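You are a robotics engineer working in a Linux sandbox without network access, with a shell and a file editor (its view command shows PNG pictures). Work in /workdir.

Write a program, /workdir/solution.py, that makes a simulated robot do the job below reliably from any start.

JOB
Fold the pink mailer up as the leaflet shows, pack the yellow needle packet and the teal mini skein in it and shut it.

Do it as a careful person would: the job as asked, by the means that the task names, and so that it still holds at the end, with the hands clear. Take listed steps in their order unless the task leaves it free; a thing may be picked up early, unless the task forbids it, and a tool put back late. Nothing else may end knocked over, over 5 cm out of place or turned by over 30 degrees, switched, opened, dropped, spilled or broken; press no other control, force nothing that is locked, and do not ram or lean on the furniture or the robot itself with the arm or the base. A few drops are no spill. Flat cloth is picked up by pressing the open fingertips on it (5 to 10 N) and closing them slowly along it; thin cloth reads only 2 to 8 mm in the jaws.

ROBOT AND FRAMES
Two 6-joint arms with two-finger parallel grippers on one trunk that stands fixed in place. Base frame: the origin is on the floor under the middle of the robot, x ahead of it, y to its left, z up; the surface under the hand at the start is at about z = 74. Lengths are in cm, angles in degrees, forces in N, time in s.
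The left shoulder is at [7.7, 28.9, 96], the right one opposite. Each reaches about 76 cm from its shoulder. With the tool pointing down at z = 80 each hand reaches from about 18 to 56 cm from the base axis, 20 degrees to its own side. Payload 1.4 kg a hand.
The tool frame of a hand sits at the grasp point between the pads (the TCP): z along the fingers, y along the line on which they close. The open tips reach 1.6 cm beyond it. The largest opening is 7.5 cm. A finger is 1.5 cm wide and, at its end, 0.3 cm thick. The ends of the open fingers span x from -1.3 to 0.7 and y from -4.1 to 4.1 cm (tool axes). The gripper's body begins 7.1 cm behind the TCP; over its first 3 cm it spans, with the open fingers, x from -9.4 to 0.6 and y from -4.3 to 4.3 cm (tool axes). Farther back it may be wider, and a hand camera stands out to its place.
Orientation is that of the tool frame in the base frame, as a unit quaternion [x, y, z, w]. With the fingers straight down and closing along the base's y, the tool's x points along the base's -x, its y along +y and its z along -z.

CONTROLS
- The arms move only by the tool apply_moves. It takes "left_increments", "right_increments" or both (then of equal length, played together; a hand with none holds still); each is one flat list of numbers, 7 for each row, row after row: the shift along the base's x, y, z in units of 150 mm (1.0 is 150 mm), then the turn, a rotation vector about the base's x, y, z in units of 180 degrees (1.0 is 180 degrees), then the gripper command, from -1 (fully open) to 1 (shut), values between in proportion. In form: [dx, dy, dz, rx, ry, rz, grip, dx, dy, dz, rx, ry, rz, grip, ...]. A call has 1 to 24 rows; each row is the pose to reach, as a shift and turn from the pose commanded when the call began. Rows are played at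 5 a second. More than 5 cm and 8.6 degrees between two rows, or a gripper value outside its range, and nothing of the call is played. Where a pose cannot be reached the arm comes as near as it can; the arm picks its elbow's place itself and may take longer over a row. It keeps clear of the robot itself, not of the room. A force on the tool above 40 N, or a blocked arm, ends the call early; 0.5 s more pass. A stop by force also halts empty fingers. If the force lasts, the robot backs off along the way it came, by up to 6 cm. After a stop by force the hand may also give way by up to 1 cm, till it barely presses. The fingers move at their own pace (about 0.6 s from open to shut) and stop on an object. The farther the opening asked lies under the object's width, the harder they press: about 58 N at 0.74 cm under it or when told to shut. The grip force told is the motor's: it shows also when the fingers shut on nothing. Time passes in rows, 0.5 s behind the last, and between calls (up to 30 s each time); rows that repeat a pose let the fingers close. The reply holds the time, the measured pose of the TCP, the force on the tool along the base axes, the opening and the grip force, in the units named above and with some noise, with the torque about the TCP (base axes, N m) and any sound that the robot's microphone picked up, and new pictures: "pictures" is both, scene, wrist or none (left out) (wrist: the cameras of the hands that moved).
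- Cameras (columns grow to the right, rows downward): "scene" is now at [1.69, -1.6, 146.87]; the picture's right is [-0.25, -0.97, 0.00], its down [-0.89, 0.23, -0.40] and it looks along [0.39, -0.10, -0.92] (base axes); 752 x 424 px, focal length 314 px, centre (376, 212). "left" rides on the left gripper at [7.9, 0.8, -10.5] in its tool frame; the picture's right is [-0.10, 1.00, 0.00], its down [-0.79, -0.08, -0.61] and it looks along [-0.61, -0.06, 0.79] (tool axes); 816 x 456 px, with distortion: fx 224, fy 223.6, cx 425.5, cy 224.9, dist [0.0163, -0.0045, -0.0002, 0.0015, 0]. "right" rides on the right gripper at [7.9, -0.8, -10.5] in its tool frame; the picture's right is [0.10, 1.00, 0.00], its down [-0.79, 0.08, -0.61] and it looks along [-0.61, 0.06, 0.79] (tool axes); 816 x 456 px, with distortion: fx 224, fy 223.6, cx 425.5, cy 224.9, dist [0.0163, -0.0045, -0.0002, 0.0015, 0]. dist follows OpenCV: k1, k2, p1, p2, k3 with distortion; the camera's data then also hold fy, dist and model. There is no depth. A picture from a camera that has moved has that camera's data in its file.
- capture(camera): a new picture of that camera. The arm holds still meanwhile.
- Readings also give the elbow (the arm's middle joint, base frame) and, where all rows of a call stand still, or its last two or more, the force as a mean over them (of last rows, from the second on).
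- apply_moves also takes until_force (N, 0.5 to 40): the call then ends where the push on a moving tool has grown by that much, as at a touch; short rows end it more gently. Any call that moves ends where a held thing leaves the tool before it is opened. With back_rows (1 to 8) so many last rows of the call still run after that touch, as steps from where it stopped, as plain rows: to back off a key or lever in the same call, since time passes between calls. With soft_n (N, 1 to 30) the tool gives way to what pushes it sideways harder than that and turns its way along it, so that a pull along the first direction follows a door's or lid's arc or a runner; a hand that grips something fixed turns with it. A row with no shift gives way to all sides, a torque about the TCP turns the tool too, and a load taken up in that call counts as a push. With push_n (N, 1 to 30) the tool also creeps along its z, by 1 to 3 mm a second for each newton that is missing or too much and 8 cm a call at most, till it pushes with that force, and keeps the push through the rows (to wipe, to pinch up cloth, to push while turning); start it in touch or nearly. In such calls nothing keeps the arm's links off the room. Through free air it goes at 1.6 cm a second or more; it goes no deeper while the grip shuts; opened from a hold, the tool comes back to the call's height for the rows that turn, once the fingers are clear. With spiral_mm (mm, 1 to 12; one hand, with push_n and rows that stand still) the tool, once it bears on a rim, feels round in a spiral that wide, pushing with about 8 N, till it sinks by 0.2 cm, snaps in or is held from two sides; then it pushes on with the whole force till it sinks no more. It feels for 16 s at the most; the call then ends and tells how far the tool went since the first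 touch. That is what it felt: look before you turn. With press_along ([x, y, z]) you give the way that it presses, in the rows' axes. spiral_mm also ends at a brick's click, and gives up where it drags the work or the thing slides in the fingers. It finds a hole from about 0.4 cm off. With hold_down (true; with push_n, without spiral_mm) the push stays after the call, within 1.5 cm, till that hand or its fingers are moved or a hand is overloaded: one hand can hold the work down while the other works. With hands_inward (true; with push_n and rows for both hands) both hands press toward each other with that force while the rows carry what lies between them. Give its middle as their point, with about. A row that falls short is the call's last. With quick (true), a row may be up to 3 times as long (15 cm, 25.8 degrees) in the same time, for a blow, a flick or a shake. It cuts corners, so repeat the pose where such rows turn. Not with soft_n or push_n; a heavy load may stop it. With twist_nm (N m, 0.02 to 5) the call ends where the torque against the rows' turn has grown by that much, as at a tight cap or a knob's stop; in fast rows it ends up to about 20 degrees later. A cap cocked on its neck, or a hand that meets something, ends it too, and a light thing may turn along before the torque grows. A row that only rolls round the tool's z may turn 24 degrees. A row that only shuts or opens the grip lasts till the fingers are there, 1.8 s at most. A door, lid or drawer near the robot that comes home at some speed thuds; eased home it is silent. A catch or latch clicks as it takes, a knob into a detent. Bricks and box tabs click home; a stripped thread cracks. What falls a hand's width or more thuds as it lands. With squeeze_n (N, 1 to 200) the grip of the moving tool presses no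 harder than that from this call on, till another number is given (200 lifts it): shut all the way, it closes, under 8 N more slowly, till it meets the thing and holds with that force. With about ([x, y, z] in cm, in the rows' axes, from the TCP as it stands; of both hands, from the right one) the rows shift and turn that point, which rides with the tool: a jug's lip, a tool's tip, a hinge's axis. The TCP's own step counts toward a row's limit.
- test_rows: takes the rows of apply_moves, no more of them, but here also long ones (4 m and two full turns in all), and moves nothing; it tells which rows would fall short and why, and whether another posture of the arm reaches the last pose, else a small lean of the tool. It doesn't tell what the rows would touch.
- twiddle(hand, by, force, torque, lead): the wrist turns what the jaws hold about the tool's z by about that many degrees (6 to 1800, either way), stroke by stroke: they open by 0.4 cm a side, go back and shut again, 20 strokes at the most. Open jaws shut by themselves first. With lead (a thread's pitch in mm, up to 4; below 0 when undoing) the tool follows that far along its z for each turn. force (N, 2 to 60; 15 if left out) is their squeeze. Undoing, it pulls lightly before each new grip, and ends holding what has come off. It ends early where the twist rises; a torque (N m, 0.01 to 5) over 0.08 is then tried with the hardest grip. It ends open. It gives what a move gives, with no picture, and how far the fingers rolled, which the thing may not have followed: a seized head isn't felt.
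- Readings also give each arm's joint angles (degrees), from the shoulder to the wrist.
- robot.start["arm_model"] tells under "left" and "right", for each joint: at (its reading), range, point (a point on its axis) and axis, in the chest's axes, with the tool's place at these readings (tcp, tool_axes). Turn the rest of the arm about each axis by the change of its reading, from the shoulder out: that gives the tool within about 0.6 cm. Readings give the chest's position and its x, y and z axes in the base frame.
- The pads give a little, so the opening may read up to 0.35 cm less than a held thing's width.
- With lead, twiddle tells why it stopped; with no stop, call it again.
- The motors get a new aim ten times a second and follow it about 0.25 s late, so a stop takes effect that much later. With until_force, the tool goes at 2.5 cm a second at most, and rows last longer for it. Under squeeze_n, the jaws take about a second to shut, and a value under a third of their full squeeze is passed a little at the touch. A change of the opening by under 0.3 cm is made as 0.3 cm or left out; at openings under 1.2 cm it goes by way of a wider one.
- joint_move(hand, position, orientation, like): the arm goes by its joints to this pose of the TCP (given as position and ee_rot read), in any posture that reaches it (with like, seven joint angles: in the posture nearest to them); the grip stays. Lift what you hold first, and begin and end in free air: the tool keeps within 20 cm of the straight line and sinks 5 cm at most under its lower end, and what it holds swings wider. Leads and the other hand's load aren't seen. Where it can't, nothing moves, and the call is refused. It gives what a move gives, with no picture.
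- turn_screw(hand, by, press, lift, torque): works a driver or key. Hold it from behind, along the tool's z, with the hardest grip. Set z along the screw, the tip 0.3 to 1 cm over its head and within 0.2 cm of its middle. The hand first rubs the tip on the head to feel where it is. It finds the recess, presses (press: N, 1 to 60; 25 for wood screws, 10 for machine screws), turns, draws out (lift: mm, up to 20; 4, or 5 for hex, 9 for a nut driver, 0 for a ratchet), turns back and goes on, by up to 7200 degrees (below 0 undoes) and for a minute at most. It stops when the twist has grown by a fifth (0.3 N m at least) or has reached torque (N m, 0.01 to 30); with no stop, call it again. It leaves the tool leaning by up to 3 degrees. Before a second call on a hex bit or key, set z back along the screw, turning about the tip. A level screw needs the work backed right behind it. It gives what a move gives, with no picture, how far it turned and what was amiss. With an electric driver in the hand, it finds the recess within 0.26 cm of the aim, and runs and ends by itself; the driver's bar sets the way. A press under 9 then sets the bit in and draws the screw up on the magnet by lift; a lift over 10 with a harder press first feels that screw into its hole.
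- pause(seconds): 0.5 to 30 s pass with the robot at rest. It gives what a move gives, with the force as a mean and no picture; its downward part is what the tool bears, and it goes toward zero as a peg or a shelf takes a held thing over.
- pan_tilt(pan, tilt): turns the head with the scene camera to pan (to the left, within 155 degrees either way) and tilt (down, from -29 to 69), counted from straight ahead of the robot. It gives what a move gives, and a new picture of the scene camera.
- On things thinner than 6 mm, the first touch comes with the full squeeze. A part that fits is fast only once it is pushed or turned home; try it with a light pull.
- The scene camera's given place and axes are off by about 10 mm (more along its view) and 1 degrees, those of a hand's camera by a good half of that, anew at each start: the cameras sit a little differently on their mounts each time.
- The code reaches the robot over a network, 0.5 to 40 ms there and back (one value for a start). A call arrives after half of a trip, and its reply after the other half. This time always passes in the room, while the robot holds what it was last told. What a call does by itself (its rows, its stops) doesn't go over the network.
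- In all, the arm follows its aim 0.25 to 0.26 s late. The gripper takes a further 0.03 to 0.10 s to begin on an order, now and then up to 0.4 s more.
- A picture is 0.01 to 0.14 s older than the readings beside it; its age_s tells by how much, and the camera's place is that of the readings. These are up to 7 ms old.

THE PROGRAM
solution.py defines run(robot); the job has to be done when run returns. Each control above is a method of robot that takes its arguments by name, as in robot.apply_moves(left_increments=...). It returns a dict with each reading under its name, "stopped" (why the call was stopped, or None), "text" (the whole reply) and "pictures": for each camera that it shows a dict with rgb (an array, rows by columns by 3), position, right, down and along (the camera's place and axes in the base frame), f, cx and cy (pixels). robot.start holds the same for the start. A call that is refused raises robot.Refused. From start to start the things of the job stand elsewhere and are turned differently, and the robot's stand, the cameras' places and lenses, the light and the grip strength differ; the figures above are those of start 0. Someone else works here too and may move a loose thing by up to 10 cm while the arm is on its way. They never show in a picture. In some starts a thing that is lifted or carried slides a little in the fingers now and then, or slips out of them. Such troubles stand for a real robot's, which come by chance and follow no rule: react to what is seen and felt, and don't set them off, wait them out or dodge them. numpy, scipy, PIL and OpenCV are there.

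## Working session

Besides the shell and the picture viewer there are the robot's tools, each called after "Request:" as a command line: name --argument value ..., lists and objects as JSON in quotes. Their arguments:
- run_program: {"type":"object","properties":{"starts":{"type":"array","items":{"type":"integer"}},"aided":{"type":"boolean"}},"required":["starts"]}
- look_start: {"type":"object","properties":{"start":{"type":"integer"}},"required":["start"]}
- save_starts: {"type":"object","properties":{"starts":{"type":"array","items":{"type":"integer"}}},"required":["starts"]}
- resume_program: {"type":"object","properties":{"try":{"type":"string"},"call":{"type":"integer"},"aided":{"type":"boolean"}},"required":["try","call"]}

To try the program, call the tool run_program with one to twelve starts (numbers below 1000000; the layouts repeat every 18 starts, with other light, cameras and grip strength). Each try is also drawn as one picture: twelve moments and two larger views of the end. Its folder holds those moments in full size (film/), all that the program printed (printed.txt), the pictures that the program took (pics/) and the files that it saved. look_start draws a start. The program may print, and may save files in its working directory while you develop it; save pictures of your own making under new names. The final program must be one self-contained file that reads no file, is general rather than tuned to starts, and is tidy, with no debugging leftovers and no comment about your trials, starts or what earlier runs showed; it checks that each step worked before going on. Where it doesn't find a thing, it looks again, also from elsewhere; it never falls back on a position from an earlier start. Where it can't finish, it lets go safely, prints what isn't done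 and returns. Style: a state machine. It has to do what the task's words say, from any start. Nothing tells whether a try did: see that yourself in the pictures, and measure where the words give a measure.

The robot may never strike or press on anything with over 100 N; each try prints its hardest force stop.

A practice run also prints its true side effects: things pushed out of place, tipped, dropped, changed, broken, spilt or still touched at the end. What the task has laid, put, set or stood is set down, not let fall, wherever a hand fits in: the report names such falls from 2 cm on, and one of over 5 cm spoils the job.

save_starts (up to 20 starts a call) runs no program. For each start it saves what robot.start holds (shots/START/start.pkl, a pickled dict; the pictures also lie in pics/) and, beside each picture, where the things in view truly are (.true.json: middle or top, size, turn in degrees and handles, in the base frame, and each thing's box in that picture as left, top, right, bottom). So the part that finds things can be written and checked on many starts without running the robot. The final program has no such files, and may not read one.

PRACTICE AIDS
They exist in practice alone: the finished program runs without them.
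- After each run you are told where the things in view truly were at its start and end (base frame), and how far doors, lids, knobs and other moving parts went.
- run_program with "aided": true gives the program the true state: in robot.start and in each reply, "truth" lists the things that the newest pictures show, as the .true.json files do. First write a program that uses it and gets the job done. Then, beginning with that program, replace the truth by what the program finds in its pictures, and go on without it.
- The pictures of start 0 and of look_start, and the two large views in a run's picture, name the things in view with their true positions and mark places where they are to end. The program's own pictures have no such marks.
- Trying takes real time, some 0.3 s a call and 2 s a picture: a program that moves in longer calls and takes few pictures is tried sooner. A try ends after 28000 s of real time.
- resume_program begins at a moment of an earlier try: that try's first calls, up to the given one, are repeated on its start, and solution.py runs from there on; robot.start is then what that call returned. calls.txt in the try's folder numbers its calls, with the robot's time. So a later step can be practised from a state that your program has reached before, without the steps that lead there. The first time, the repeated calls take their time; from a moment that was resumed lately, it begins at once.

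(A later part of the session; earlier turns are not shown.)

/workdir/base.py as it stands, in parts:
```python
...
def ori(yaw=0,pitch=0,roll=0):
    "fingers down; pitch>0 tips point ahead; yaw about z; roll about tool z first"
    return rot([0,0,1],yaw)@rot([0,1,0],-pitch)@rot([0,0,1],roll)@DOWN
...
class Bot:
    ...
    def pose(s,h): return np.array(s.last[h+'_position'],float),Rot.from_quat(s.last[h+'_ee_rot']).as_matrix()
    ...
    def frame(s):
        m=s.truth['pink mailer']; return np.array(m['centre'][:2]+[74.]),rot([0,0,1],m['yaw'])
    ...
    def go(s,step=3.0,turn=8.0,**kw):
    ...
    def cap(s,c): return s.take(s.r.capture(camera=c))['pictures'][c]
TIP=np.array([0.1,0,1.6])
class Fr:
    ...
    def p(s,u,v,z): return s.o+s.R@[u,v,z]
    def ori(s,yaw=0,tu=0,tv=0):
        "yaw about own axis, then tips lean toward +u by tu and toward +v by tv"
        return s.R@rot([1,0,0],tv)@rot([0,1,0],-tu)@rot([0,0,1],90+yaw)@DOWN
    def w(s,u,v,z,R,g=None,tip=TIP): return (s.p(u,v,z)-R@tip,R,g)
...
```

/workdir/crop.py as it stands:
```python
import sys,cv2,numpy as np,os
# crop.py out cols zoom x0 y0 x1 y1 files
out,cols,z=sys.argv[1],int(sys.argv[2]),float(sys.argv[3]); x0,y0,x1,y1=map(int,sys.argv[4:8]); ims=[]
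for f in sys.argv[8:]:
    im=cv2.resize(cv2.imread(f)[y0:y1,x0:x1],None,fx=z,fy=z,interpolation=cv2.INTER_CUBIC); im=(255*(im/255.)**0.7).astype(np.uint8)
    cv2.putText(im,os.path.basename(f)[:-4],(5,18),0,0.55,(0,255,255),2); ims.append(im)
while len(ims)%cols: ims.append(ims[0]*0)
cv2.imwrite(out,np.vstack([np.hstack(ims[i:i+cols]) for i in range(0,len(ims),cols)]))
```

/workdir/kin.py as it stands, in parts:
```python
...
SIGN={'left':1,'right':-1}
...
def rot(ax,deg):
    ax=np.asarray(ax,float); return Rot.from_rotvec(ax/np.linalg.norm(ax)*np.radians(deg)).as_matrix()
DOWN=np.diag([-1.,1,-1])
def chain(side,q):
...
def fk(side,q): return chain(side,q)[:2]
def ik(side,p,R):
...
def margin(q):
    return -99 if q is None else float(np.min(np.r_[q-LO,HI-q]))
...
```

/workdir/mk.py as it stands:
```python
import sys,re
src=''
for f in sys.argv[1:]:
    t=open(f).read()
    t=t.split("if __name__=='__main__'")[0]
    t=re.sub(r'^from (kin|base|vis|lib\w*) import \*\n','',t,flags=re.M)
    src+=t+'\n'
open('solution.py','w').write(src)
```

View /workdir/v/a.png

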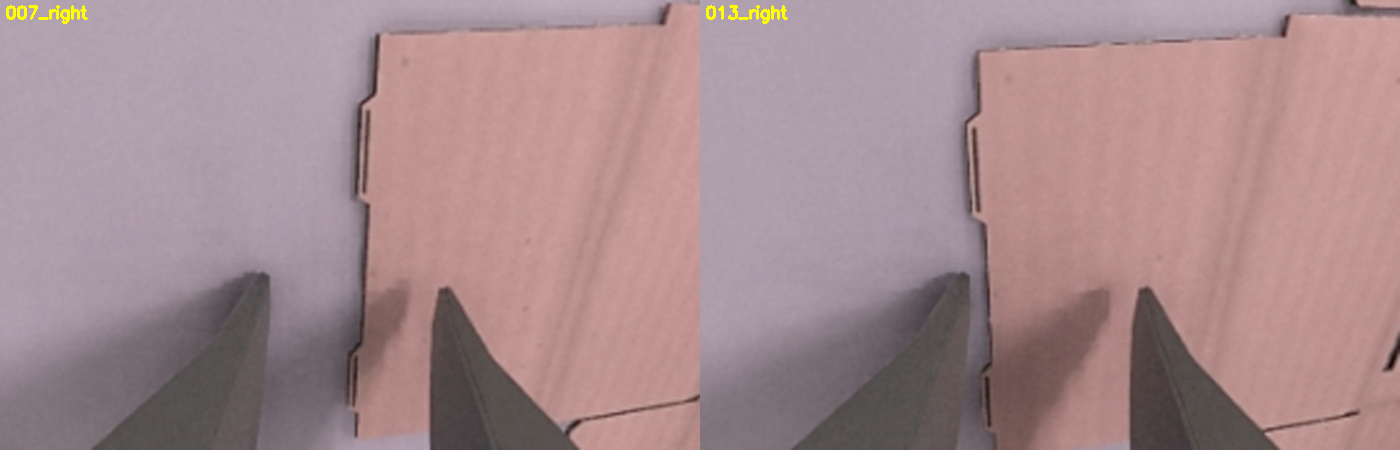

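```bash
cd /workdir
cat > e4.py <<'E'
from base import *
def run(robot):
    b=Bot(robot); rng=np.random.default_rng(int(abs(b.pose('left')[0][0])*100))
    home={'left':([28,35,98],ori(),7.5),'right':([28,-35,98],ori(),7.5)}
    b.go(**home,pictures='scene')
    F=Fr(*b.frame()); data=[]
    for h in ('left','right'):
        s=SIGN[h]; k=0
        while k<16:
            R=rot([1,0,0],rng.uniform(-45,45))@rot([0,1,0],rng.uniform(-35,35))@rot([0,0,1],-s*40+rng.uniform(-90,90))@DOWN
            tip=F.p(rng.uniform(-14,14),rng.uniform(-10,14),rng.uniform(4,14)); p=tip-R@TIP
            cam=p+R@[7.9,0,-10.5]; d=R@[-.35,0,.94]; hit=F.R.T@(cam+d*(74-cam[2])/d[2]-F.o)
            if margin(ik(h,p,R))<8 or abs(hit[0])>10 or not -6<hit[1]<14 or (p+R@[10,0,-12])[2]<80 or (p+R@[-10,0,-5])[2]<77 or p[0]<25 or ik(h,p,R)[3]>75: continue
            q0=ik(h,*b.cmd[h][:2]); q1=ik(h,p,R)
            pth=[fk(h,q0+(q1-q0)*f) for f in np.linspace(0,1,8)[1:]]
            pth=[(pp+[0,0,4*np.sin(np.pi*(i+1)/7)],RR) for i,(pp,RR) in enumerate(pth)]
            b.go(**{h:pth},step=4.5); c=b.cap(h)
            data.append(dict(h=h,pic=c,pose=b.pose(h),cmd=(p,R),q=np.delete(b.last[h+'_joint angles'],2),qprev=q0,frame=b.frame())); k+=1
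        b.go(**{h:[(b.cmd[h][0]+[0,0,6],),home[h]]})
    pickle.dump(data,open('cal.pkl','wb'))
E
python3 mk.py kin.py base.py e4.py
```

```text
(no output)
```

Request:
run_program --starts '[5,16]' --aided true

```text
start 5: the program ran to its end; ended at 119 s after 67 calls; force stops 0; side effects: none; picture: runs/007_start5/film.png
truly, at the start (base frame, cm): pink mailer middle [42.8, 6.5, 74.1], turned -79.0 degrees; yellow needle packet middle [42.2, -33.4, 74.8], turned -81.0 degrees; pink mailer inside top [43.2, 6.5, 74.3], turned -79.0 degrees; teal mini skein middle [39.0, 33.6, 75.7], turned -26.0 degrees; pink mailer left front ear middle [31.9, 16.2, 74.1], turned to -0.0 degrees (shut 90.0, open 0.0); pink mailer left wall top middle [39.8, 22.2, 74.1], turned to 0.0 degrees (shut 90.0, open 0.0); pink mailer left outer wall middle [40.5, 18.8, 74.1], turned to -0.0 degrees (shut 90.0, open 0.0); pink mailer left inner wall middle [39.2, 25.5, 74.1], turned to 0.0 degrees (shut 90.0, open 0.0); pink mailer left back ear middle [49.4, 19.6, 74.1], turned to 0.0 degrees (shut 90.0, open 0.0); pink mailer front wall middle [34.0, 4.8, 74.1], turned to 0.0 degrees (shut 90.0, open 0.0); pink mailer back wall middle [51.7, 8.2, 74.1], turned to -0.0 degrees (shut 90.0, open 0.0); pink mailer left lid wing middle [58.6, 20.2, 74.1], turned to 0.0 degrees (shut 90.0, open 0.0); pink mailer right front ear middle [36.2, -6.6, 74.1], turned to -0.0 degrees (shut 90.0, open 0.0); pink mailer right outer wall middle [45.2, -5.8, 74.1], turned to -0.0 degrees (shut 90.0, open 0.0); pink mailer lid middle [60.5, 9.8, 74.1], turned to -0.0 degrees (shut 90.0, open 0.0); pink mailer right back ear middle [53.8, -3.3, 74.1], turned to 0.0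 degrees (shut 90.0, open 0.0)
truly, at the end (base frame, cm): pink mailer middle [42.9, 6.5, 74.2], turned -79.0 degrees; yellow needle packet middle [42.2, -33.4, 74.8], turned -81.0 degrees; pink mailer inside top [43.3, 6.5, 74.3], turned -79.0 degrees; teal mini skein middle [39.0, 33.6, 75.7], turned -26.0 degrees; pink mailer left inner wall middle [39.2, 25.5, 74.1], turned to 0.0 degrees (shut 90.0, open 0.0); pink mailer left wall top middle [39.9, 22.2, 74.1], turned to 0.0 degrees (shut 90.0, open 0.0); pink mailer left front ear middle [31.9, 16.2, 74.2], turned to -0.0 degrees (shut 90.0, open 0.0); pink mailer left outer wall middle [40.5, 18.7, 74.2], turned to -0.0 degrees (shut 90.0, open 0.0); pink mailer left back ear middle [49.5, 19.6, 74.1], turned to 0.0 degrees (shut 90.0, open 0.0); pink mailer right inner wall middle [46.5, -12.6, 74.1], turned to 0.0 degrees (shut 90.0, open 0.0); pink mailer right front ear middle [36.3, -6.6, 74.2], turned to -0.0 degrees (shut 90.0, open 0.0); pink mailer right wall top middle [45.9, -9.2, 74.1], turned to 0.0 degrees (shut 90.0, open 0.0); pink mailer front wall middle [34.0, 4.8, 74.2], turned to 0.0 degrees (shut 90.0, open 0.0); pink mailer right outer wall middle [45.2, -5.8, 74.2], turned to -0.0 degrees (shut 90.0, open 0.0); pink mailer left lid wing middle [58.6, 20.2, 74.2], turned to -0.0 degrees (shut 90.0, open 0.0); pink mailer back wall middle [51.8, 8.2, 74.1], turned to 0.0 degrees (shut 90.0, open 0.0)
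truly, parts that move: pink mailer left front ear turns from 90 (shut) to 0 (open) degrees: -0 at the start, -0 to -0 on the way, -0 at the end; pink mailer left wall top turns from 90 (shut) to 0 (open) degrees: 0 at the start, 0 to 0 on the way, 0 at the end; pink mailer left outer wall turns from 90 (shut) to 0 (open) degrees: -0 at the start, -0 to -0 on the way, -0 at the end; pink mailer left inner wall turns from 90 (shut) to 0 (open) degrees: 0 at the start, 0 to 0 on the way, 0 at the end; pink mailer left back ear turns from 90 (shut) to 0 (open) degrees: 0 at the start, 0 to 0 on the way, 0 at the end; pink mailer front wall turns from 90 (shut) to 0 (open) degrees: 0 at the start, 0 to 0 on the way, 0 at the end; pink mailer back wall turns from 90 (shut) to 0 (open) degrees: -0 at the start, -0 to -0 on the way, 0 at the end; pink mailer left lid wing turns from 90 (shut) to 0 (open) degrees: 0 at the start, 0 to 0 on the way, -0 at the end

start 16: the program ran to its end; ended at 110 s after 68 calls; force stops 0; side effects: none; picture: runs/007_start16/film.png
truly, at the start (base frame, cm): pink mailer middle [44.3, -10.8, 74.1], turned -82.0 degrees; yellow needle packet middle [45.7, -45.0, 74.8], turned -60.0 degrees; pink mailer inside top [44.7, -10.8, 74.3], turned -82.0 degrees; teal mini skein middle [58.7, 28.5, 75.7], turned -9.0 degrees; pink mailer right front ear middle [37.0, -23.5, 74.1], turned to -0.0 degrees (shut 90.0, open 0.0); pink mailer right outer wall middle [46.0, -23.2, 74.1], turned to -0.0 degrees (shut 90.0, open 0.0); pink mailer right wall top middle [46.4, -26.6, 74.1], turned to 0.0 degrees (shut 90.0, open 0.0); pink mailer front wall middle [35.3, -12.0, 74.1], turned to 0.0 degrees (shut 90.0, open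 0.0); pink mailer right inner wall middle [46.9, -30.0, 74.1], turned to 0.0 degrees (shut 90.0, open 0.0); pink mailer right back ear middle [54.7, -21.1, 74.1], turned to 0.0 degrees (shut 90.0, open 0.0); pink mailer back wall middle [53.3, -9.6, 74.1], turned to -0.0 degrees (shut 90.0, open 0.0); pink mailer left front ear middle [33.9, -0.5, 74.1], turned to -0.0 degrees (shut 90.0, open 0.0); pink mailer left outer wall middle [42.6, 1.6, 74.1], turned to -0.0 degrees (shut 90.0, open 0.0); pink mailer right lid wing middle [63.6, -18.8, 74.1], turned to 0.0 degrees (shut 90.0, open 0.0); pink mailer left wall top middle [42.1, 5.0, 74.1], turned to 0.0 degrees (shut 90.0, open 0.0); pink mailer left back ear middle [51.5, 1.9, 74.1], turned to 0.0 degrees (shut 90.0, open 0.0)
truly, at the end (base frame, cm): pink mailer middle [44.3, -10.8, 74.1], turned -82.0 degrees; yellow needle packet middle [45.7, -45.0, 74.8], turned -60.0 degrees; pink mailer inside top [44.7, -10.8, 74.3], turned -82.0 degrees; teal mini skein middle [58.7, 28.5, 75.7], turned -9.0 degrees; pink mailer right front ear middle [37.0, -23.5, 74.1], turned to -0.0 degrees (shut 90.0, open 0.0); pink mailer right inner wall middle [46.9, -30.0, 74.1], turned to 0.0 degrees (shut 90.0, open 0.0); pink mailer right wall top middle [46.4, -26.6, 74.1], turned to 0.0 degrees (shut 90.0, open 0.0); pink mailer right outer wall middle [46.0, -23.2, 74.1], turned to -0.0 degrees (shut 90.0, open 0.0); pink mailer front wall middle [35.3, -12.0, 74.1], turned to 0.0 degrees (shut 90.0, open 0.0); pink mailer right back ear middle [54.7, -21.1, 74.1], turned to 0.0 degrees (shut 90.0, open 0.0); pink mailer left inner wall middle [41.7, 8.4, 74.1], turned to 0.0 degrees (shut 90.0, open 0.0); pink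 mailer left wall top middle [42.1, 5.0, 74.1], turned to 0.0 degrees (shut 90.0, open 0.0); pink mailer left front ear middle [33.9, -0.5, 74.1], turned to -0.0 degrees (shut 90.0, open 0.0); pink mailer back wall middle [53.3, -9.6, 74.1], turned to -0.0 degrees (shut 90.0, open 0.0); pink mailer left outer wall middle [42.6, 1.6, 74.1], turned to -0.0 degrees (shut 90.0, open 0.0)
truly, parts that move: pink mailer right front ear turns from 90 (shut) to 0 (open) degrees: -0 at the start, -0 to -0 on the way, -0 at the end; pink mailer right outer wall turns from 90 (shut) to 0 (open) degrees: -0 at the start, -0 to -0 on the way, -0 at the end; pink mailer right wall top turns from 90 (shut) to 0 (open) degrees: 0 at the start, 0 to 0 on the way, 0 at the end; pink mailer front wall turns from 90 (shut) to 0 (open) degrees: 0 at the start, 0 to 0 on the way, 0 at the end; pink mailer right inner wall turns from 90 (shut) to 0 (open) degrees: 0 at the start, 0 to 0 on the way, 0 at the end; pink mailer right back ear turns from 90 (shut) to 0 (open) degrees: 0 at the start, 0 to 0 on the way, 0 at the end; pink mailer back wall turns from 90 (shut) to 0 (open) degrees: -0 at the start, -0 to -0 on the way, -0 at the end; pink mailer left front ear turns from 90 (shut) to 0 (open) degrees: -0 at the start, -0 to -0 on the way, -0 at the end
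```

```bash
cd /workdir; ls runs/007_start5; cat > vis0.py <<'E'
from base import *
class Cam:
    def __init__(s,pic):
        s.rgb=pic['rgb']; s.p=np.array(pic['position'],float); s.R=Rot.from_matrix(np.c_[pic['right'],pic['down'],pic['along']]).as_matrix()
        s.f=np.array([pic['f'],pic.get('fy',pic['f'])]); s.c=np.array([pic['cx'],pic['cy']]); s.d=np.array(pic.get('dist',np.zeros(5)),float)
    def proj(s,X,p=None,R=None):
        Y=(X-(s.p if p is None else p))@(s.R if R is None else R); z=np.maximum(Y[...,2],1e-3)
        x,y=np.clip(Y[...,0]/z,-2.4,2.4),np.clip(Y[...,1]/z,-2.4,2.4); r=x*x+y*y; k1,k2,p1,p2,k3=s.d; g=1+r*(k1+r*(k2+r*k3))
        return np.stack([x*g+2*p1*x*y+p2*(r+2*x*x),y*g+p1*(r+2*y*y)+2*p2*x*y],-1)*s.f+s.c
def rect(c,F,box,k,p=None,R=None,z=0.29):
    us,vs=np.meshgrid(np.arange(box[0],box[1],1/k),np.arange(box[3],box[2],-1/k))
    X=F.o+np.stack([us,vs,us*0+z],-1)@F.R.T
    q=c.proj(X,p,R).astype('f4'); return cv2.remap(c.rgb,q[...,0],q[...,1],cv2.INTER_CUBIC)
E
python3 -c "
from vis0 import *
D=pickle.load(open('runs/007_start5/cal.pkl','rb')); o=[]
for i,d in enumerate(D):
    im=rect(Cam(d['pic']),Fr(*d['frame']),(-25,25,-15,32),4.); cv2.putText(im,str(i),(5,15),0,.5,(255,255,0)); o.append(im)
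cv2.imwrite('v/a.png',np.vstack([np.hstack(o[i:i+8]) for i in range(0,32,8)])[...,::-1])
"
```

```text
cal.pkl
calls.txt
film
film.png
pics
printed.txt
solution.py
```

View /workdir/v/a.png

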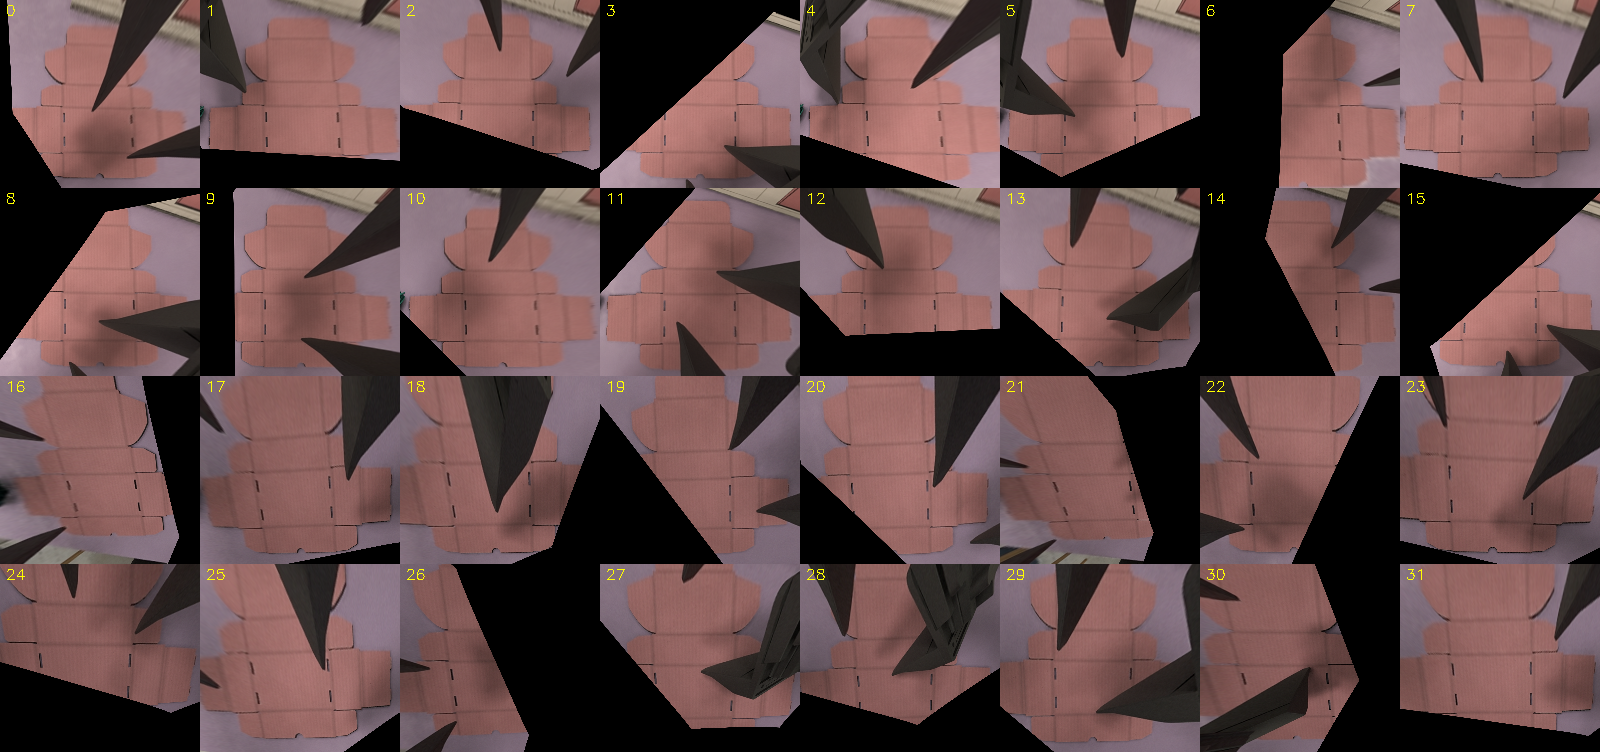

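```bash
cd /workdir; python3 -c "
from vis0 import *
D=pickle.load(open('runs/007_start5/cal.pkl','rb')); d=D[7]; k=26
im=rect(Cam(d['pic']),Fr(*d['frame']),(-25,25,-14,31),k); im=np.clip((im-40.)*1.6,0,255).astype('u1')
ov=im.copy()
for u in range(-24,25,2): cv2.line(ov,((u+25)*k,0),((u+25)*k,9999),(255,255,0)); cv2.putText(im,str(u),((u+25)*k,12),0,.4,(255,255,255))
for v in range(-14,31,2): cv2.line(ov,(0,(31-v)*k),(9999,(31-v)*k),(255,255,0)); cv2.putText(im,str(v),(0,(31-v)*k),0,.4,(255,255,255))
cv2.imwrite('v/a.png',cv2.addWeighted(im,.75,ov,.25,0)[...,::-1])
"
```

```text
(no output)
```

View /workdir/v/a.png

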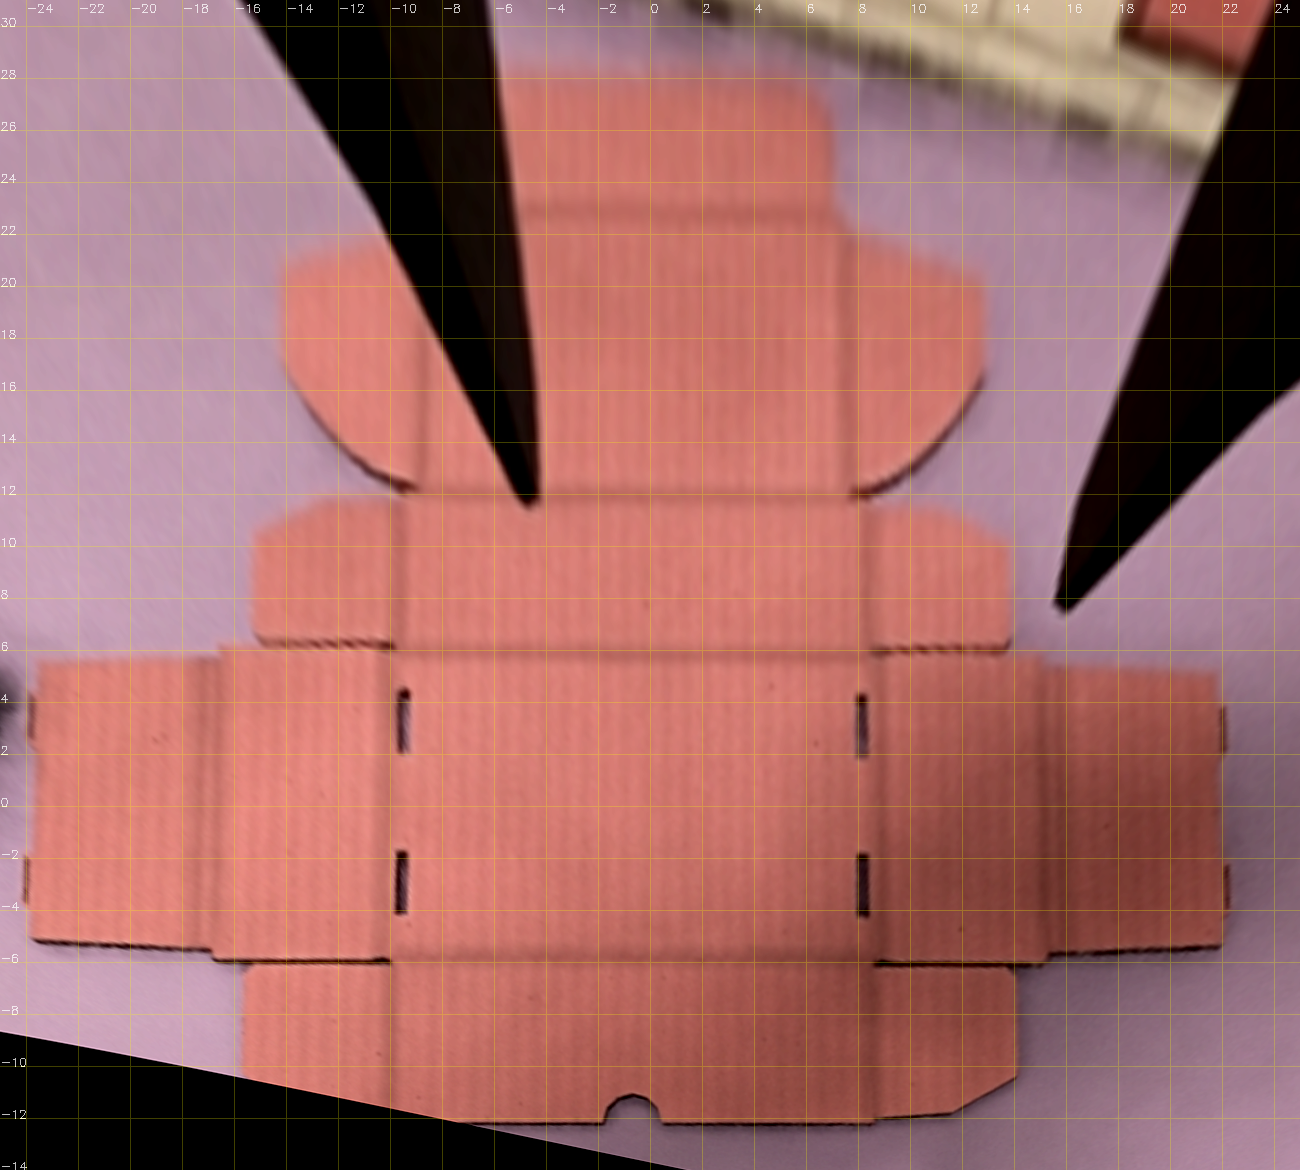

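```bash
cd /workdir; cat > vis.py <<'E'
from vis0 import *
TH=0.29
def mirror(P): return [(-u,v) for u,v in P[::-1]]
def whole(P): return list(P)+mirror(P)
SHAPE=dict(
 base=[(9.33,-5.9),(9.33,5.9)],
 front=[(0.45,-11.15),(0.95,-11.6),(1.1,-12.16),(9.0,-12.16),(9.0,-5.9)],
 back=[(9.0,5.9),(9.0,12.21)],
 lid=[(8.2,12.21),(8.2,23.64)],
 flap=[(7.9,23.64),(7.7,27.8),(7.2,28.9),(6.2,29.3)],
 fear=[(9.0,-11.95),(12.0,-11.8),(14.55,-10.4),(14.5,-6.15),(9.0,-6.15)],
 bear=[(9.0,6.15),(14.5,6.15),(14.55,10.4),(12.0,11.8),(9.0,11.95)],
 outer=[(9.33,-5.95),(15.63,-5.95),(15.63,5.95),(9.33,5.95)],
 top=[(15.63,-5.6),(16.33,-5.6),(16.33,5.6),(15.63,5.6)],
 inner=[(16.33,-5.6),(22.4,-5.3),(22.4,5.3),(16.33,5.6)],
 wing=[(8.2,12.3),(10,12.8),(11.5,14),(12.7,15.5),(13.5,17.2),(13.6,21.2),(8.2,23.3)])
def build(S):
    P={'base':(None,(0,0),(0,1),whole(S['base'])),'front':('base',(0,-5.9),(0,-1),whole(S['front'])),'back':('base',(0,5.9),(0,1),whole(S['back'])),
       'lid':('back',(0,12.21),(0,1),whole(S['lid'])),'flap':('lid',(0,23.64),(0,1),whole(S['flap']))}
    for sd,s in (('R',1),('L',-1)):
        for n,par,u in (('fear','front',9.0),('bear','back',9.0),('outer','base',9.33),('top',sd+'outer',15.63),('inner',sd+'top',16.33),('wing','lid',8.2)):
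            P[sd+n]=(par,(s*u,0),(s,0),list(S[n]) if s>0 else mirror(S[n]))
    return P
PANELS=build(SHAPE); NAMES=list(PANELS)
def unfold(ang):
    "rotation and shift of each panel, from flat coordinates to the mailer frame"
    T={}
    for n,(par,h,d,_) in PANELS.items():
        if par is None: T[n]=(np.eye(3),np.array([0,0,TH/2])); continue
        a=np.radians(ang.get(n,0.)); c,s=np.cos(a),np.sin(a); x,y=d
        R=np.array([[c*x*x+y*y,0,-s*x],[0,c*y*y+x*x,-s*y],[s*x,s*y,c]]); hp=np.array([h[0],h[1],0.]); Rp,tp=T[par]
        T[n]=(Rp@R,tp+Rp@(hp-R@hp))
    return np.array([T[n][0] for n in NAMES]),np.array([T[n][1] for n in NAMES])
def samples(P,step=0.6):
    out=[]
    for i,n in enumerate(NAMES):
        poly=np.array(P[n][3],float)
        for k,(a,b) in enumerate(zip(poly,np.roll(poly,-1,0))):
            L=np.linalg.norm(b-a); m=max(1,int(L/step)); t=(b-a)/L
            out+=[(i,*(a+(b-a)*(j+.5)/m),0,t[1],-t[0],0,k,(j+.5)/m) for j in range(m)]
    o=np.array(out); return o[:,0].astype(int),o[:,1:4],o[:,4:7],o[:,7].astype(int),o[:,8]
SI,SX,SN,SK,SF=samples(PANELS)
def masks():
    M=np.zeros((len(NAMES),500,500),np.uint8)
    for i,n in enumerate(NAMES): cv2.fillPoly(M[i],[np.round((np.array(PANELS[n][3])+[25,15])*160).astype(np.int32)],1,shift=4)
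    return M
MASK=masks()
def cast(C,X,Rs,ts):
    "distance, in parts of the way from C to X, at which each ray meets each panel"
    c=np.einsum('pij,pi->pj',Rs,C-ts); d=np.einsum('pij,ni->pnj',Rs,X-C)
    t=-c[:,None,2]/np.where(abs(d[...,2])<1e-9,1e-9,d[...,2]); q=np.clip(np.round((c[:,None,:2]+t[...,None]*d[...,:2]+[25,15])*10),0,499).astype(int)
    return np.where((MASK[np.arange(len(Rs))[:,None],q[...,1],q[...,0]]>0)&(t>0),t,np.inf)
def cardness(rgb):
    f=cv2.GaussianBlur(rgb.astype('f4'),(0,0),0.7)
    return f[...,0]-1.05*f[...,2]-1.0*np.maximum(f[...,1]-f[...,2],0)*1.0,f
def look(img,q): return cv2.remap(img,q[...,0].astype('f4'),q[...,1].astype('f4'),cv2.INTER_LINEAR,borderMode=cv2.BORDER_REPLICATE)
def rim(C,ang):
    Rs,ts=unfold(ang); X=np.einsum('nij,nj->ni',Rs[SI],SX)+ts[SI]; N=Rs[SI][:,:,2]; n=np.einsum('nij,nj->ni',Rs[SI],SN)
    side=np.sign(np.sum((C-X)*N,1)); return X+side[:,None]*N*TH/2,n,X,N,Rs,ts
def match(cam,C,R,ang,reach):
    "C, R: camera in the mailer frame. Outline points, and where the picture shows them"
    X,n,X0,N,Rs,ts=rim(C,ang); q=cam.proj(X,C,R); t=cam.proj(X+0.05*np.cross(N,n),C,R)-q
    g=np.c_[t[:,1],-t[:,0]]; g/=np.linalg.norm(g,axis=1)[:,None]+1e-9; g*=np.sign(np.sum(g*(cam.proj(X+.05*n,C,R)-q),1))[:,None]
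    H,W=cam.rgb.shape[:2]; Y=(X-C)@R
    ok=(Y[:,2]>2)&(abs(Y[:,0]/Y[:,2])<2)&(abs(Y[:,1]/Y[:,2])<1.2)&(q[:,0]>3)&(q[:,0]<W-4)&(q[:,1]>3)&(q[:,1]<H-4)
    ok&=np.isinf(cast(C,X0+.45*n,Rs,ts)).all(0)
    i=np.flatnonzero(ok)
    if not len(i): return i,q[i],g[i]
    s=np.arange(-reach-3,reach+3.1,.5); pts=q[i,None]+s[None,:,None]*g[i,None]
    c=look(cam.card,pts); lum=look(cam.smooth[...,0],pts); blue=look(cam.smooth[...,2],pts)
    drop=c[:,4:-8]-c[:,8:-4]; inn=c[:,:-12]; out=c[:,12:]
    good=(inn>0.18*lum[:,:-12])&(out<0.5*inn)&(inn>12)
    sc=np.where(good,drop/np.maximum(inn,10),0)*np.exp(-.5*(s[6:-6]/reach)**2)
    k=np.clip(sc.argmax(1),1,sc.shape[1]-2); r=np.arange(len(i))
    for _ in range(3): k=np.clip(k+(drop[r,k+1]>drop[r,k])*1-(drop[r,k-1]>drop[r,k])*1,1,sc.shape[1]-2)
    a,b,d=drop[r,k-1],drop[r,k],drop[r,k+1]; off=s[6:-6][k]+.5*np.clip((a-d)/(2*np.minimum(a-2*b+d,-1e-3)),-1,1)
    hit=q[i]+off[:,None]*g[i]
    px=cam.f[0]/Y[i,2]; far=np.maximum(look(cam.smooth[...,2],(hit+(4+.5*px)[:,None]*g[i])[:,None])[:,0],0)
    keep=(sc.max(1)>.25)&(far>0.85*blue[r,k])
    return i[keep],hit[keep],g[i][keep]
def fitcam(cam,C,R,ang={},reaches=(30,20,14,8,5,3,3),sig=(2.,.1)):
    if not hasattr(cam,'card'): cam.card,cam.smooth=cardness(cam.rgb)
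    x=np.zeros(6); pose=lambda x:(C+x[:3],Rot.from_rotvec(x[3:]).as_matrix()@R); W0=np.diag([1/sig[0]**2]*3+[1/sig[1]**2]*3)
    for reach in reaches:
        i,hit,g=match(cam,*pose(x),ang,reach); X=rim(pose(x)[0],ang)[0][i]
        if len(i)<8: return C,R,dict(n=0,rms=9,i=i)
        res=lambda x:np.sum((cam.proj(X,*pose(x))-hit)*g,1)
        for it in range(4):
            r=res(x); J=np.array([(res(x+1e-4*e)-r)/1e-4 for e in np.eye(6)]).T; s=max(.5,reach/4); w=1/(1+(r/s)**2)**2/s**2/4
            H=J.T@(J*w[:,None])+W0; x=x-np.linalg.solve(H,J.T@(w*r)+W0@x)
    r=res(x); return *pose(x),dict(n=int((abs(r)<1.2).sum()),rms=float(np.median(abs(r))),i=i,hit=hit,g=g,r=r,H=H)
def draw(cam,C,R,ang={},info=None,z=1):
    im=cv2.resize(cam.rgb,None,fx=z,fy=z,interpolation=cv2.INTER_CUBIC); X,n,X0,N,Rs,ts=rim(C,ang); t=cast(C,X0-.1*n,Rs,ts); v=(t.min(0)>.985)&((X-C)@R[:,2]>1)
    for q in cam.proj(X[v],C,R): cv2.circle(im,tuple(((q+.5)*z-.5).round().astype(int).tolist()),1,(0,255,0),-1)
    if info is not None and 'hit' in info:
        for q in info['hit']: cv2.circle(im,tuple(((q+.5)*z-.5).round().astype(int).tolist()),1,(0,0,255),-1)
    return np.ascontiguousarray(im[...,::-1])
E
cat > fit1.py <<'E'
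from vis import *
out=[];ims=[]
for st in (5,16):
  D=pickle.load(open(f'runs/007_start{st}/cal.pkl','rb')); prev=None
  for k,d in enumerate(D):
    F=Fr(*d['frame']); c=Cam(d['pic']); C0=F.R.T@(c.p-F.o); R0=F.R.T@c.R; t=time.time()
    best=None
    for dR in [np.eye(3)]+([prev] if prev is not None else []):
        r=fitcam(c,C0,R0@dR)
        if best is None or r[2]['n']>best[2]['n']: best=r
    C,R,inf=best; prev=R0.T@R
    print(st,k,d['h'][0],inf['n'],round(inf['rms'],2),C-C0,np.degrees(Rot.from_matrix(prev).as_rotvec()),np.sqrt(np.diag(np.linalg.inv(inf['H'])))[:3].max().round(2) if 'H' in inf else '')
    out.append((st,k,C,R,inf))
    if k in(3,21): ims.append(draw(c,C,R,{},inf))
pickle.dump(out,open('fit1.pkl','wb'))
cv2.imwrite('v/a.png',np.vstack([np.hstack(ims[:2]),np.hstack(ims[2:])]))
E
time python3 fit1.py | awk 'NR%2==0'
```

```text
5 1 l 182 0.19 [ 0.4  -0.47 -0.5 ] [-1.98 -0.19  1.21] 0.19
5 3 l 113 0.24 [ 0.09 -0.21 -0.41] [ 0.54  0.94 -0.12] 0.18
5 5 l 134 0.26 [ 0.11 -0.33 -0.51] [-1.39 -1.17  0.05] 0.1
5 7 l 222 0.26 [ 0.34 -0.21 -0.77] [-1.38 -0.13 -0.3 ] 0.1
5 9 l 170 0.27 [ 0.17 -0.48 -0.42] [-0.45  1.4   1.31] 0.07
5 11 l 171 0.26 [-0.2  -0.71 -0.43] [0.51 1.95 0.52] 0.09
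5 13 l 169 0.25 [ 0.15 -0.25 -1.06] [-1.5   1.22 -1.36] 0.06
5 15 l 107 0.24 [ 0.11 -0.23 -0.49] [0.47 0.54 0.03] 0.12
5 17 r 223 0.2 [0.61 1.08 0.16] [ 3.76 -0.89  4.11] 0.06
5 19 r 127 0.24 [ 1.6   1.57 -0.46] [ 2.27 -3.26 -0.15] 0.16
5 21 r 138 0.17 [ 0.56 -0.72 -0.46] [-0.88 -0.18  6.83] 0.36
5 23 r 217 0.22 [ 1.57  1.42 -0.47] [ 3.88 -1.5  -1.11] 0.08
5 25 r 203 0.17 [0.32 0.71 0.1 ] [3.41 0.01 5.06] 0.07
5 27 r 106 0.34 [ 1.78  1.6  -1.04] [ 1.72 -3.9  -0.82] 0.12
5 29 r 182 0.27 [ 1.6   1.88 -0.93] [ 1.54 -4.03 -1.45] 0.09
5 31 r 172 0.18 [ 1.04  1.2  -0.31] [ 4.26 -0.82  1.4 ] 0.08
16 1 l 153 0.21 [-0.79  0.88  0.65] [ 0.5  -2.08  1.86] 0.07
16 3 l 155 0.27 [-1.49  0.22 -0.38] [ 0.23 -1.06  2.6 ] 0.07
16 5 l 111 0.28 [-1.26 -0.75 -0.39] [-0.08 -1.43  2.59] 0.06
16 7 l 204 0.2 [-0.84  0.88  0.51] [ 0.32 -1.5   1.68] 0.05
16 9 l 124 0.12 [0.28 0.98 0.57] [ 0.1  -2.49  1.81] 0.28
16 11 l 183 0.17 [-1.18  0.28  0.21] [ 0.53 -1.29  2.25] 0.09
16 13 l 137 0.24 [-1.25  0.98  0.24] [ 0.78 -1.39  2.34] 0.08
16 15 l 167 0.26 [-1.74  0.05 -0.35] [ 0.53 -1.59  3.37] 0.12
16 17 r 139 0.23 [ 0.81 -0.2   0.04] [-2.44  1.46  2.39] 0.09
16 19 r 126 0.34 [ 0.02 -0.18 -0.32] [-3.2   0.41  1.45] 0.16
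16 21 r 140 0.18 [-0.24 -0.28  0.39] [-1.47 -1.84  0.28] 0.25
16 23 r 206 0.23 [ 0.44 -0.01  0.16] [-3.25  0.14  0.63] 0.1
16 25 r 154 0.24 [ 0.2  -0.38  0.3 ] [-0.96 -3.44 -0.53] 0.09
16 27 r 144 0.23 [0.05 0.03 0.04] [-2.95 -1.58 -0.34] 0.11
16 29 r 196 0.27 [ 0.85 -0.57  0.13] [-0.99  2.46  1.43] 0.1
16 31 r 123 0.22 [-0.24 -0.04  0.32] [-1.09 -2.67 -0.73] 0.16
real	0m5.267s
user	0m5.179s
sys	0m0.209s
```

View /workdir/v/a.png

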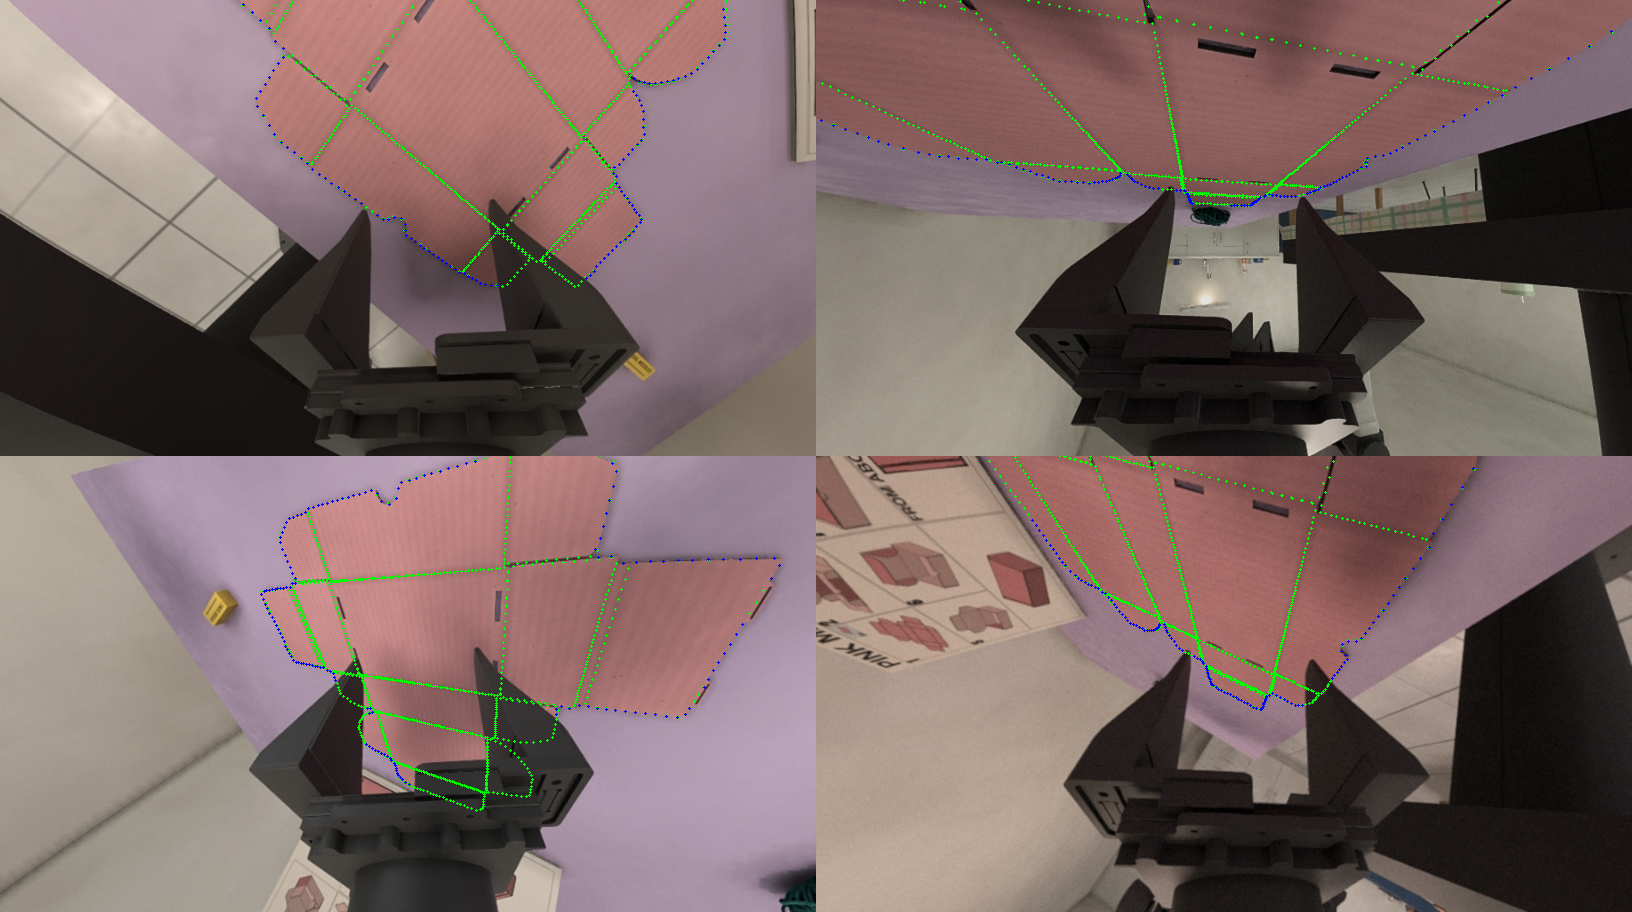

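```bash
cd /workdir; cat > mosaic.py <<'E'
from vis import *
O=pickle.load(open('fit1.pkl','rb')); Ds={st:pickle.load(open(f'runs/007_start{st}/cal.pkl','rb')) for st in (5,16)}
k=36; us,vs=np.meshgrid(np.arange(-1,24,1/k),np.arange(31,-14,-1/k)); acc=0;W=0
for st,j,C,R,inf in O:
    c=Cam(Ds[st][j]['pic'])
    for s in (1,-1):
        X=np.stack([s*us,vs,us*0+TH],-1); q=c.proj(X,C,R); im=look(c.rgb,q).astype('f4'); d=np.linalg.norm(X-C,axis=-1)
        ok=(q[...,0]>0)&(q[...,0]<815)&(q[...,1]>0)&(q[...,1]<190)&((X-C)@R[:,2]>2)
        w=ok*(C[2]/d)**4/d**4*1e6; acc=acc+im*w[...,None]; W=W+w
im=np.clip((acc/(W[...,None]+1e-9)-50)*1.7,0,255).astype('u1')
f=lambda u,v:(int((u+1)*k*16),int((31-v)*k*16))
for n in NAMES:
    P=PANELS[n][3]
    for a,b in zip(P,P[1:]+P[:1]): cv2.line(im,f(*a),f(*b),(0,255,0),1,shift=4)
for u in range(0,24): cv2.putText(im,'|%d'%u,((u+1)*k-1,(31-30)*k),0,.4,(0,0,0)); cv2.putText(im,'|%d'%u,((u+1)*k-1,(31)*k),0,.4,(0,0,0))
for v in range(-13,31): cv2.putText(im,'_%d'%v,(0,(31-v)*k),0,.4,(0,0,0))
cv2.imwrite('v/a.png',np.rot90(im,-1)[...,::-1])
E
python3 mosaic.py; cat > armcal.py <<'E'
from vis import *
from scipy.optimize import least_squares
O=pickle.load(open('fit1.pkl','rb')); Ds={st:pickle.load(open(f'runs/007_start{st}/cal.pkl','rb')) for st in (5,16)}
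def torque(h,q):
    p,R,P,A,Rs=chain(h,q); ms=[(1,(P[1]+P[2])/2,1.4),(2,(P[2]+P[3])/2,1.0),(3,(P[3]+P[4])/2,.45),(4,P[4],.4),(5,p+R@[-4,0,-10],.7)]
    return np.array([sum(np.cross(c-P[j],[0,0,-9.81*m])@A[j] for l,c,m in ms if l>=j) for j in range(6)])/100
for st in (5,16):
  for h in SIGN:
    L=[(Ds[st][j],C,R,inf) for s,j,C,R,inf in O if s==st and Ds[st][j]['h']==h]
    for mode in range(4):
      def res(x,full=False):
        o=[];e=[]
        for d,C,R,inf in L:
            F=Fr(*d['frame']); c=Cam(d['pic']); p,Rt=d['pose']; mp=Rt.T@(c.p-p); mR=Rt.T@c.R; q=ik(h,p,Rt); tq=torque(h,q)
            dq=x[:6]+(mode>=1)*x[15:21]*tq+(mode>=2)*x[21:27]*np.tanh(tq/.1)+(mode>=3)*x[27:33]*np.sign(q-d['qprev'])
            p2,R2=fk(h,q+dq); Cp=p2+R2@(mp+x[6:9]); Rp=R2@Rot.from_rotvec(np.radians(x[9:12])).as_matrix()@mR
            Z=rot([0,0,1],x[14])@F.R; Cm=Z.T@(Cp-F.o-[x[12],x[13],0]); Rm=Z.T@Rp
            v=np.r_[Cm-C,Rot.from_matrix(Rm@R.T).as_rotvec()]; cov=np.linalg.inv(inf['H'])+np.diag([.03**2]*3+[.002**2]*3)
            o.append(np.linalg.cholesky(np.linalg.inv(cov)).T@v); T=mR.T@(TIP-mp); e.append(np.r_[Cm+Rm@T-C-R@T,np.degrees(v[3:])])
        if full: return np.array(e)
        return np.r_[np.concatenate(o),x[:6]/3,x[6:9]/.5,x[9:12]/.6,x[12:14]/.05,x[14]/.3,x[15:]/2]
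      r=least_squares(res,np.zeros(33),loss='soft_l1'); x=r.x; e=res(x,True)
      print(st,h,mode,round(r.cost),'tip rms',np.sqrt((e**2).mean(0)),'dq',x[:6],'mount',x[6:12]); 
      if mode==3: print('      flex',x[15:21],'lash g',x[21:27],'lash dir',x[27:],'raw',np.sqrt((res(x*0,True)**2).mean(0)))
E
time python3 armcal.py
```

```text
5 left 0 94 tip rms [0.07 0.16 0.08 0.28 0.45 0.35] dq [ 0.13 -0.15  0.94 -2.16  0.44 -0.25] mount [ 0.01 -0.27  0.22 -0.27 -0.15  0.09]
5 left 1 89 tip rms [0.06 0.14 0.08 0.29 0.42 0.36] dq [ 0.17 -0.9   0.88 -2.16  0.46 -0.27] mount [-0.01 -0.22  0.33 -0.15 -0.11  0.08]
5 left 2 83 tip rms [0.07 0.12 0.08 0.31 0.45 0.36] dq [ 0.23 -0.63  0.61 -2.04  0.45 -0.06] mount [ 0.04 -0.2   0.34 -0.2  -0.2   0.07]
5 left 3 59 tip rms [0.09 0.1  0.05 0.26 0.39 0.21] dq [ 0.09 -0.62  0.5  -1.77  0.43 -0.1 ] mount [ 0.06 -0.2   0.46 -0.17 -0.26  0.07]
      flex [ 0.    0.07 -0.05  0.07 -0.54  0.04] lash g [ 0.   -0.27  0.22  0.23  0.11  0.37] lash dir [-0.05 -0.08  0.07 -0.01 -0.25 -0.28] raw [0.29 0.13 0.39 1.74 0.6  0.48]
5 right 0 163 tip rms [0.29 0.55 0.2  0.69 0.41 0.34] dq [-1.45  0.99 -0.44  4.34 -1.57  1.22] mount [-0.77  0.14  0.46 -1.01 -0.2   0.01]
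5 right 1 157 tip rms [0.29 0.54 0.2  0.69 0.46 0.32] dq [-1.53  1.08 -1.42  4.33 -1.72  1.22] mount [-0.78  0.16  0.59 -1.04 -0.27  0.01]
5 right 2 156 tip rms [0.28 0.54 0.2  0.68 0.48 0.31] dq [-1.53  0.72 -1.05  5.27 -1.73  1.25] mount [-0.77  0.16  0.6  -1.05 -0.26  0.01]
5 right 3 119 tip rms [0.25 0.52 0.19 0.77 0.46 0.18] dq [-1.65  0.31  0.89  4.93 -1.55  1.41] mount [-0.73  0.18  0.66 -1.01 -0.31  0.01]
      flex [ 0.    0.06 -0.43  0.43 -0.79 -0.08] lash g [-0.    0.14  0.39 -0.58  0.34 -0.86] lash dir [-0.12 -0.22 -0.04  0.   -0.15 -0.35] raw [1.25 0.83 1.28 5.38 1.08 1.04]
16 left 0 88 tip rms [0.12 0.15 0.11 0.25 0.29 0.38] dq [-0.37  0.27  0.26  0.37 -0.2  -3.2 ] mount [ 0.    0.52 -0.47 -0.16 -0.15 -0.04]
16 left 1 78 tip rms [0.13 0.14 0.1  0.19 0.25 0.36] dq [-0.4   0.09 -0.62 -0.06 -0.34 -3.33] mount [ 0.03  0.54 -0.36 -0.24 -0.17 -0.04]
16 left 2 73 tip rms [0.12 0.15 0.1  0.18 0.23 0.31] dq [-0.42 -0.04 -0.31 -0.06 -0.32 -3.34] mount [ 0.06  0.54 -0.34 -0.22 -0.2  -0.04]
16 left 3 42 tip rms [0.1  0.11 0.06 0.11 0.18 0.24] dq [-0.42 -0.16 -0.45  0.18 -0.44 -3.43] mount [ 0.06  0.5  -0.4  -0.25 -0.27 -0.05]
      flex [ 0.    0.05  0.13  0.72 -0.19  0.11] lash g [-0.   -0.07 -0.2  -0.06  0.09  1.3 ] lash dir [-0.1  -0.12 -0.01 -0.13 -0.13 -0.26] raw [1.01 0.46 0.3  0.88 1.65 2.38]
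16 right 0 95 tip rms [0.11 0.09 0.09 0.34 0.23 0.35] dq [-0.87 -0.35  0.54 -2.67 -2.2   0.73] mount [-0.23 -0.47 -0.36 -0.28  0.1   0.14]
16 right 1 91 tip rms [0.12 0.09 0.08 0.33 0.26 0.35] dq [-0.82 -1.14  1.05 -2.69 -2.23  0.84] mount [-0.22 -0.48 -0.26 -0.26  0.07  0.14]
16 right 2 84 tip rms [0.12 0.08 0.07 0.28 0.32 0.29] dq [-0.82 -0.95  0.82 -2.61 -2.25  0.98] mount [-0.19 -0.5  -0.17 -0.3   0.01  0.15]
16 right 3 61 tip rms [0.1  0.08 0.05 0.21 0.33 0.19] dq [-0.99 -0.4   0.22 -2.38 -2.21  0.97] mount [-0.19 -0.47 -0.13 -0.33  0.04  0.16]
      flex [-0.    0.01 -0.01  0.51  0.15  0.09] lash g [ 0.   -0.18  0.1  -0.26  0.16  0.95] lash dir [-0.11  0.02 -0.01 -0.13 -0.12 -0.25] raw [0.42 0.29 0.72 1.91 2.61 1.01]
real	2m7.096s
user	2m7.149s
sys	0m0.088s
```

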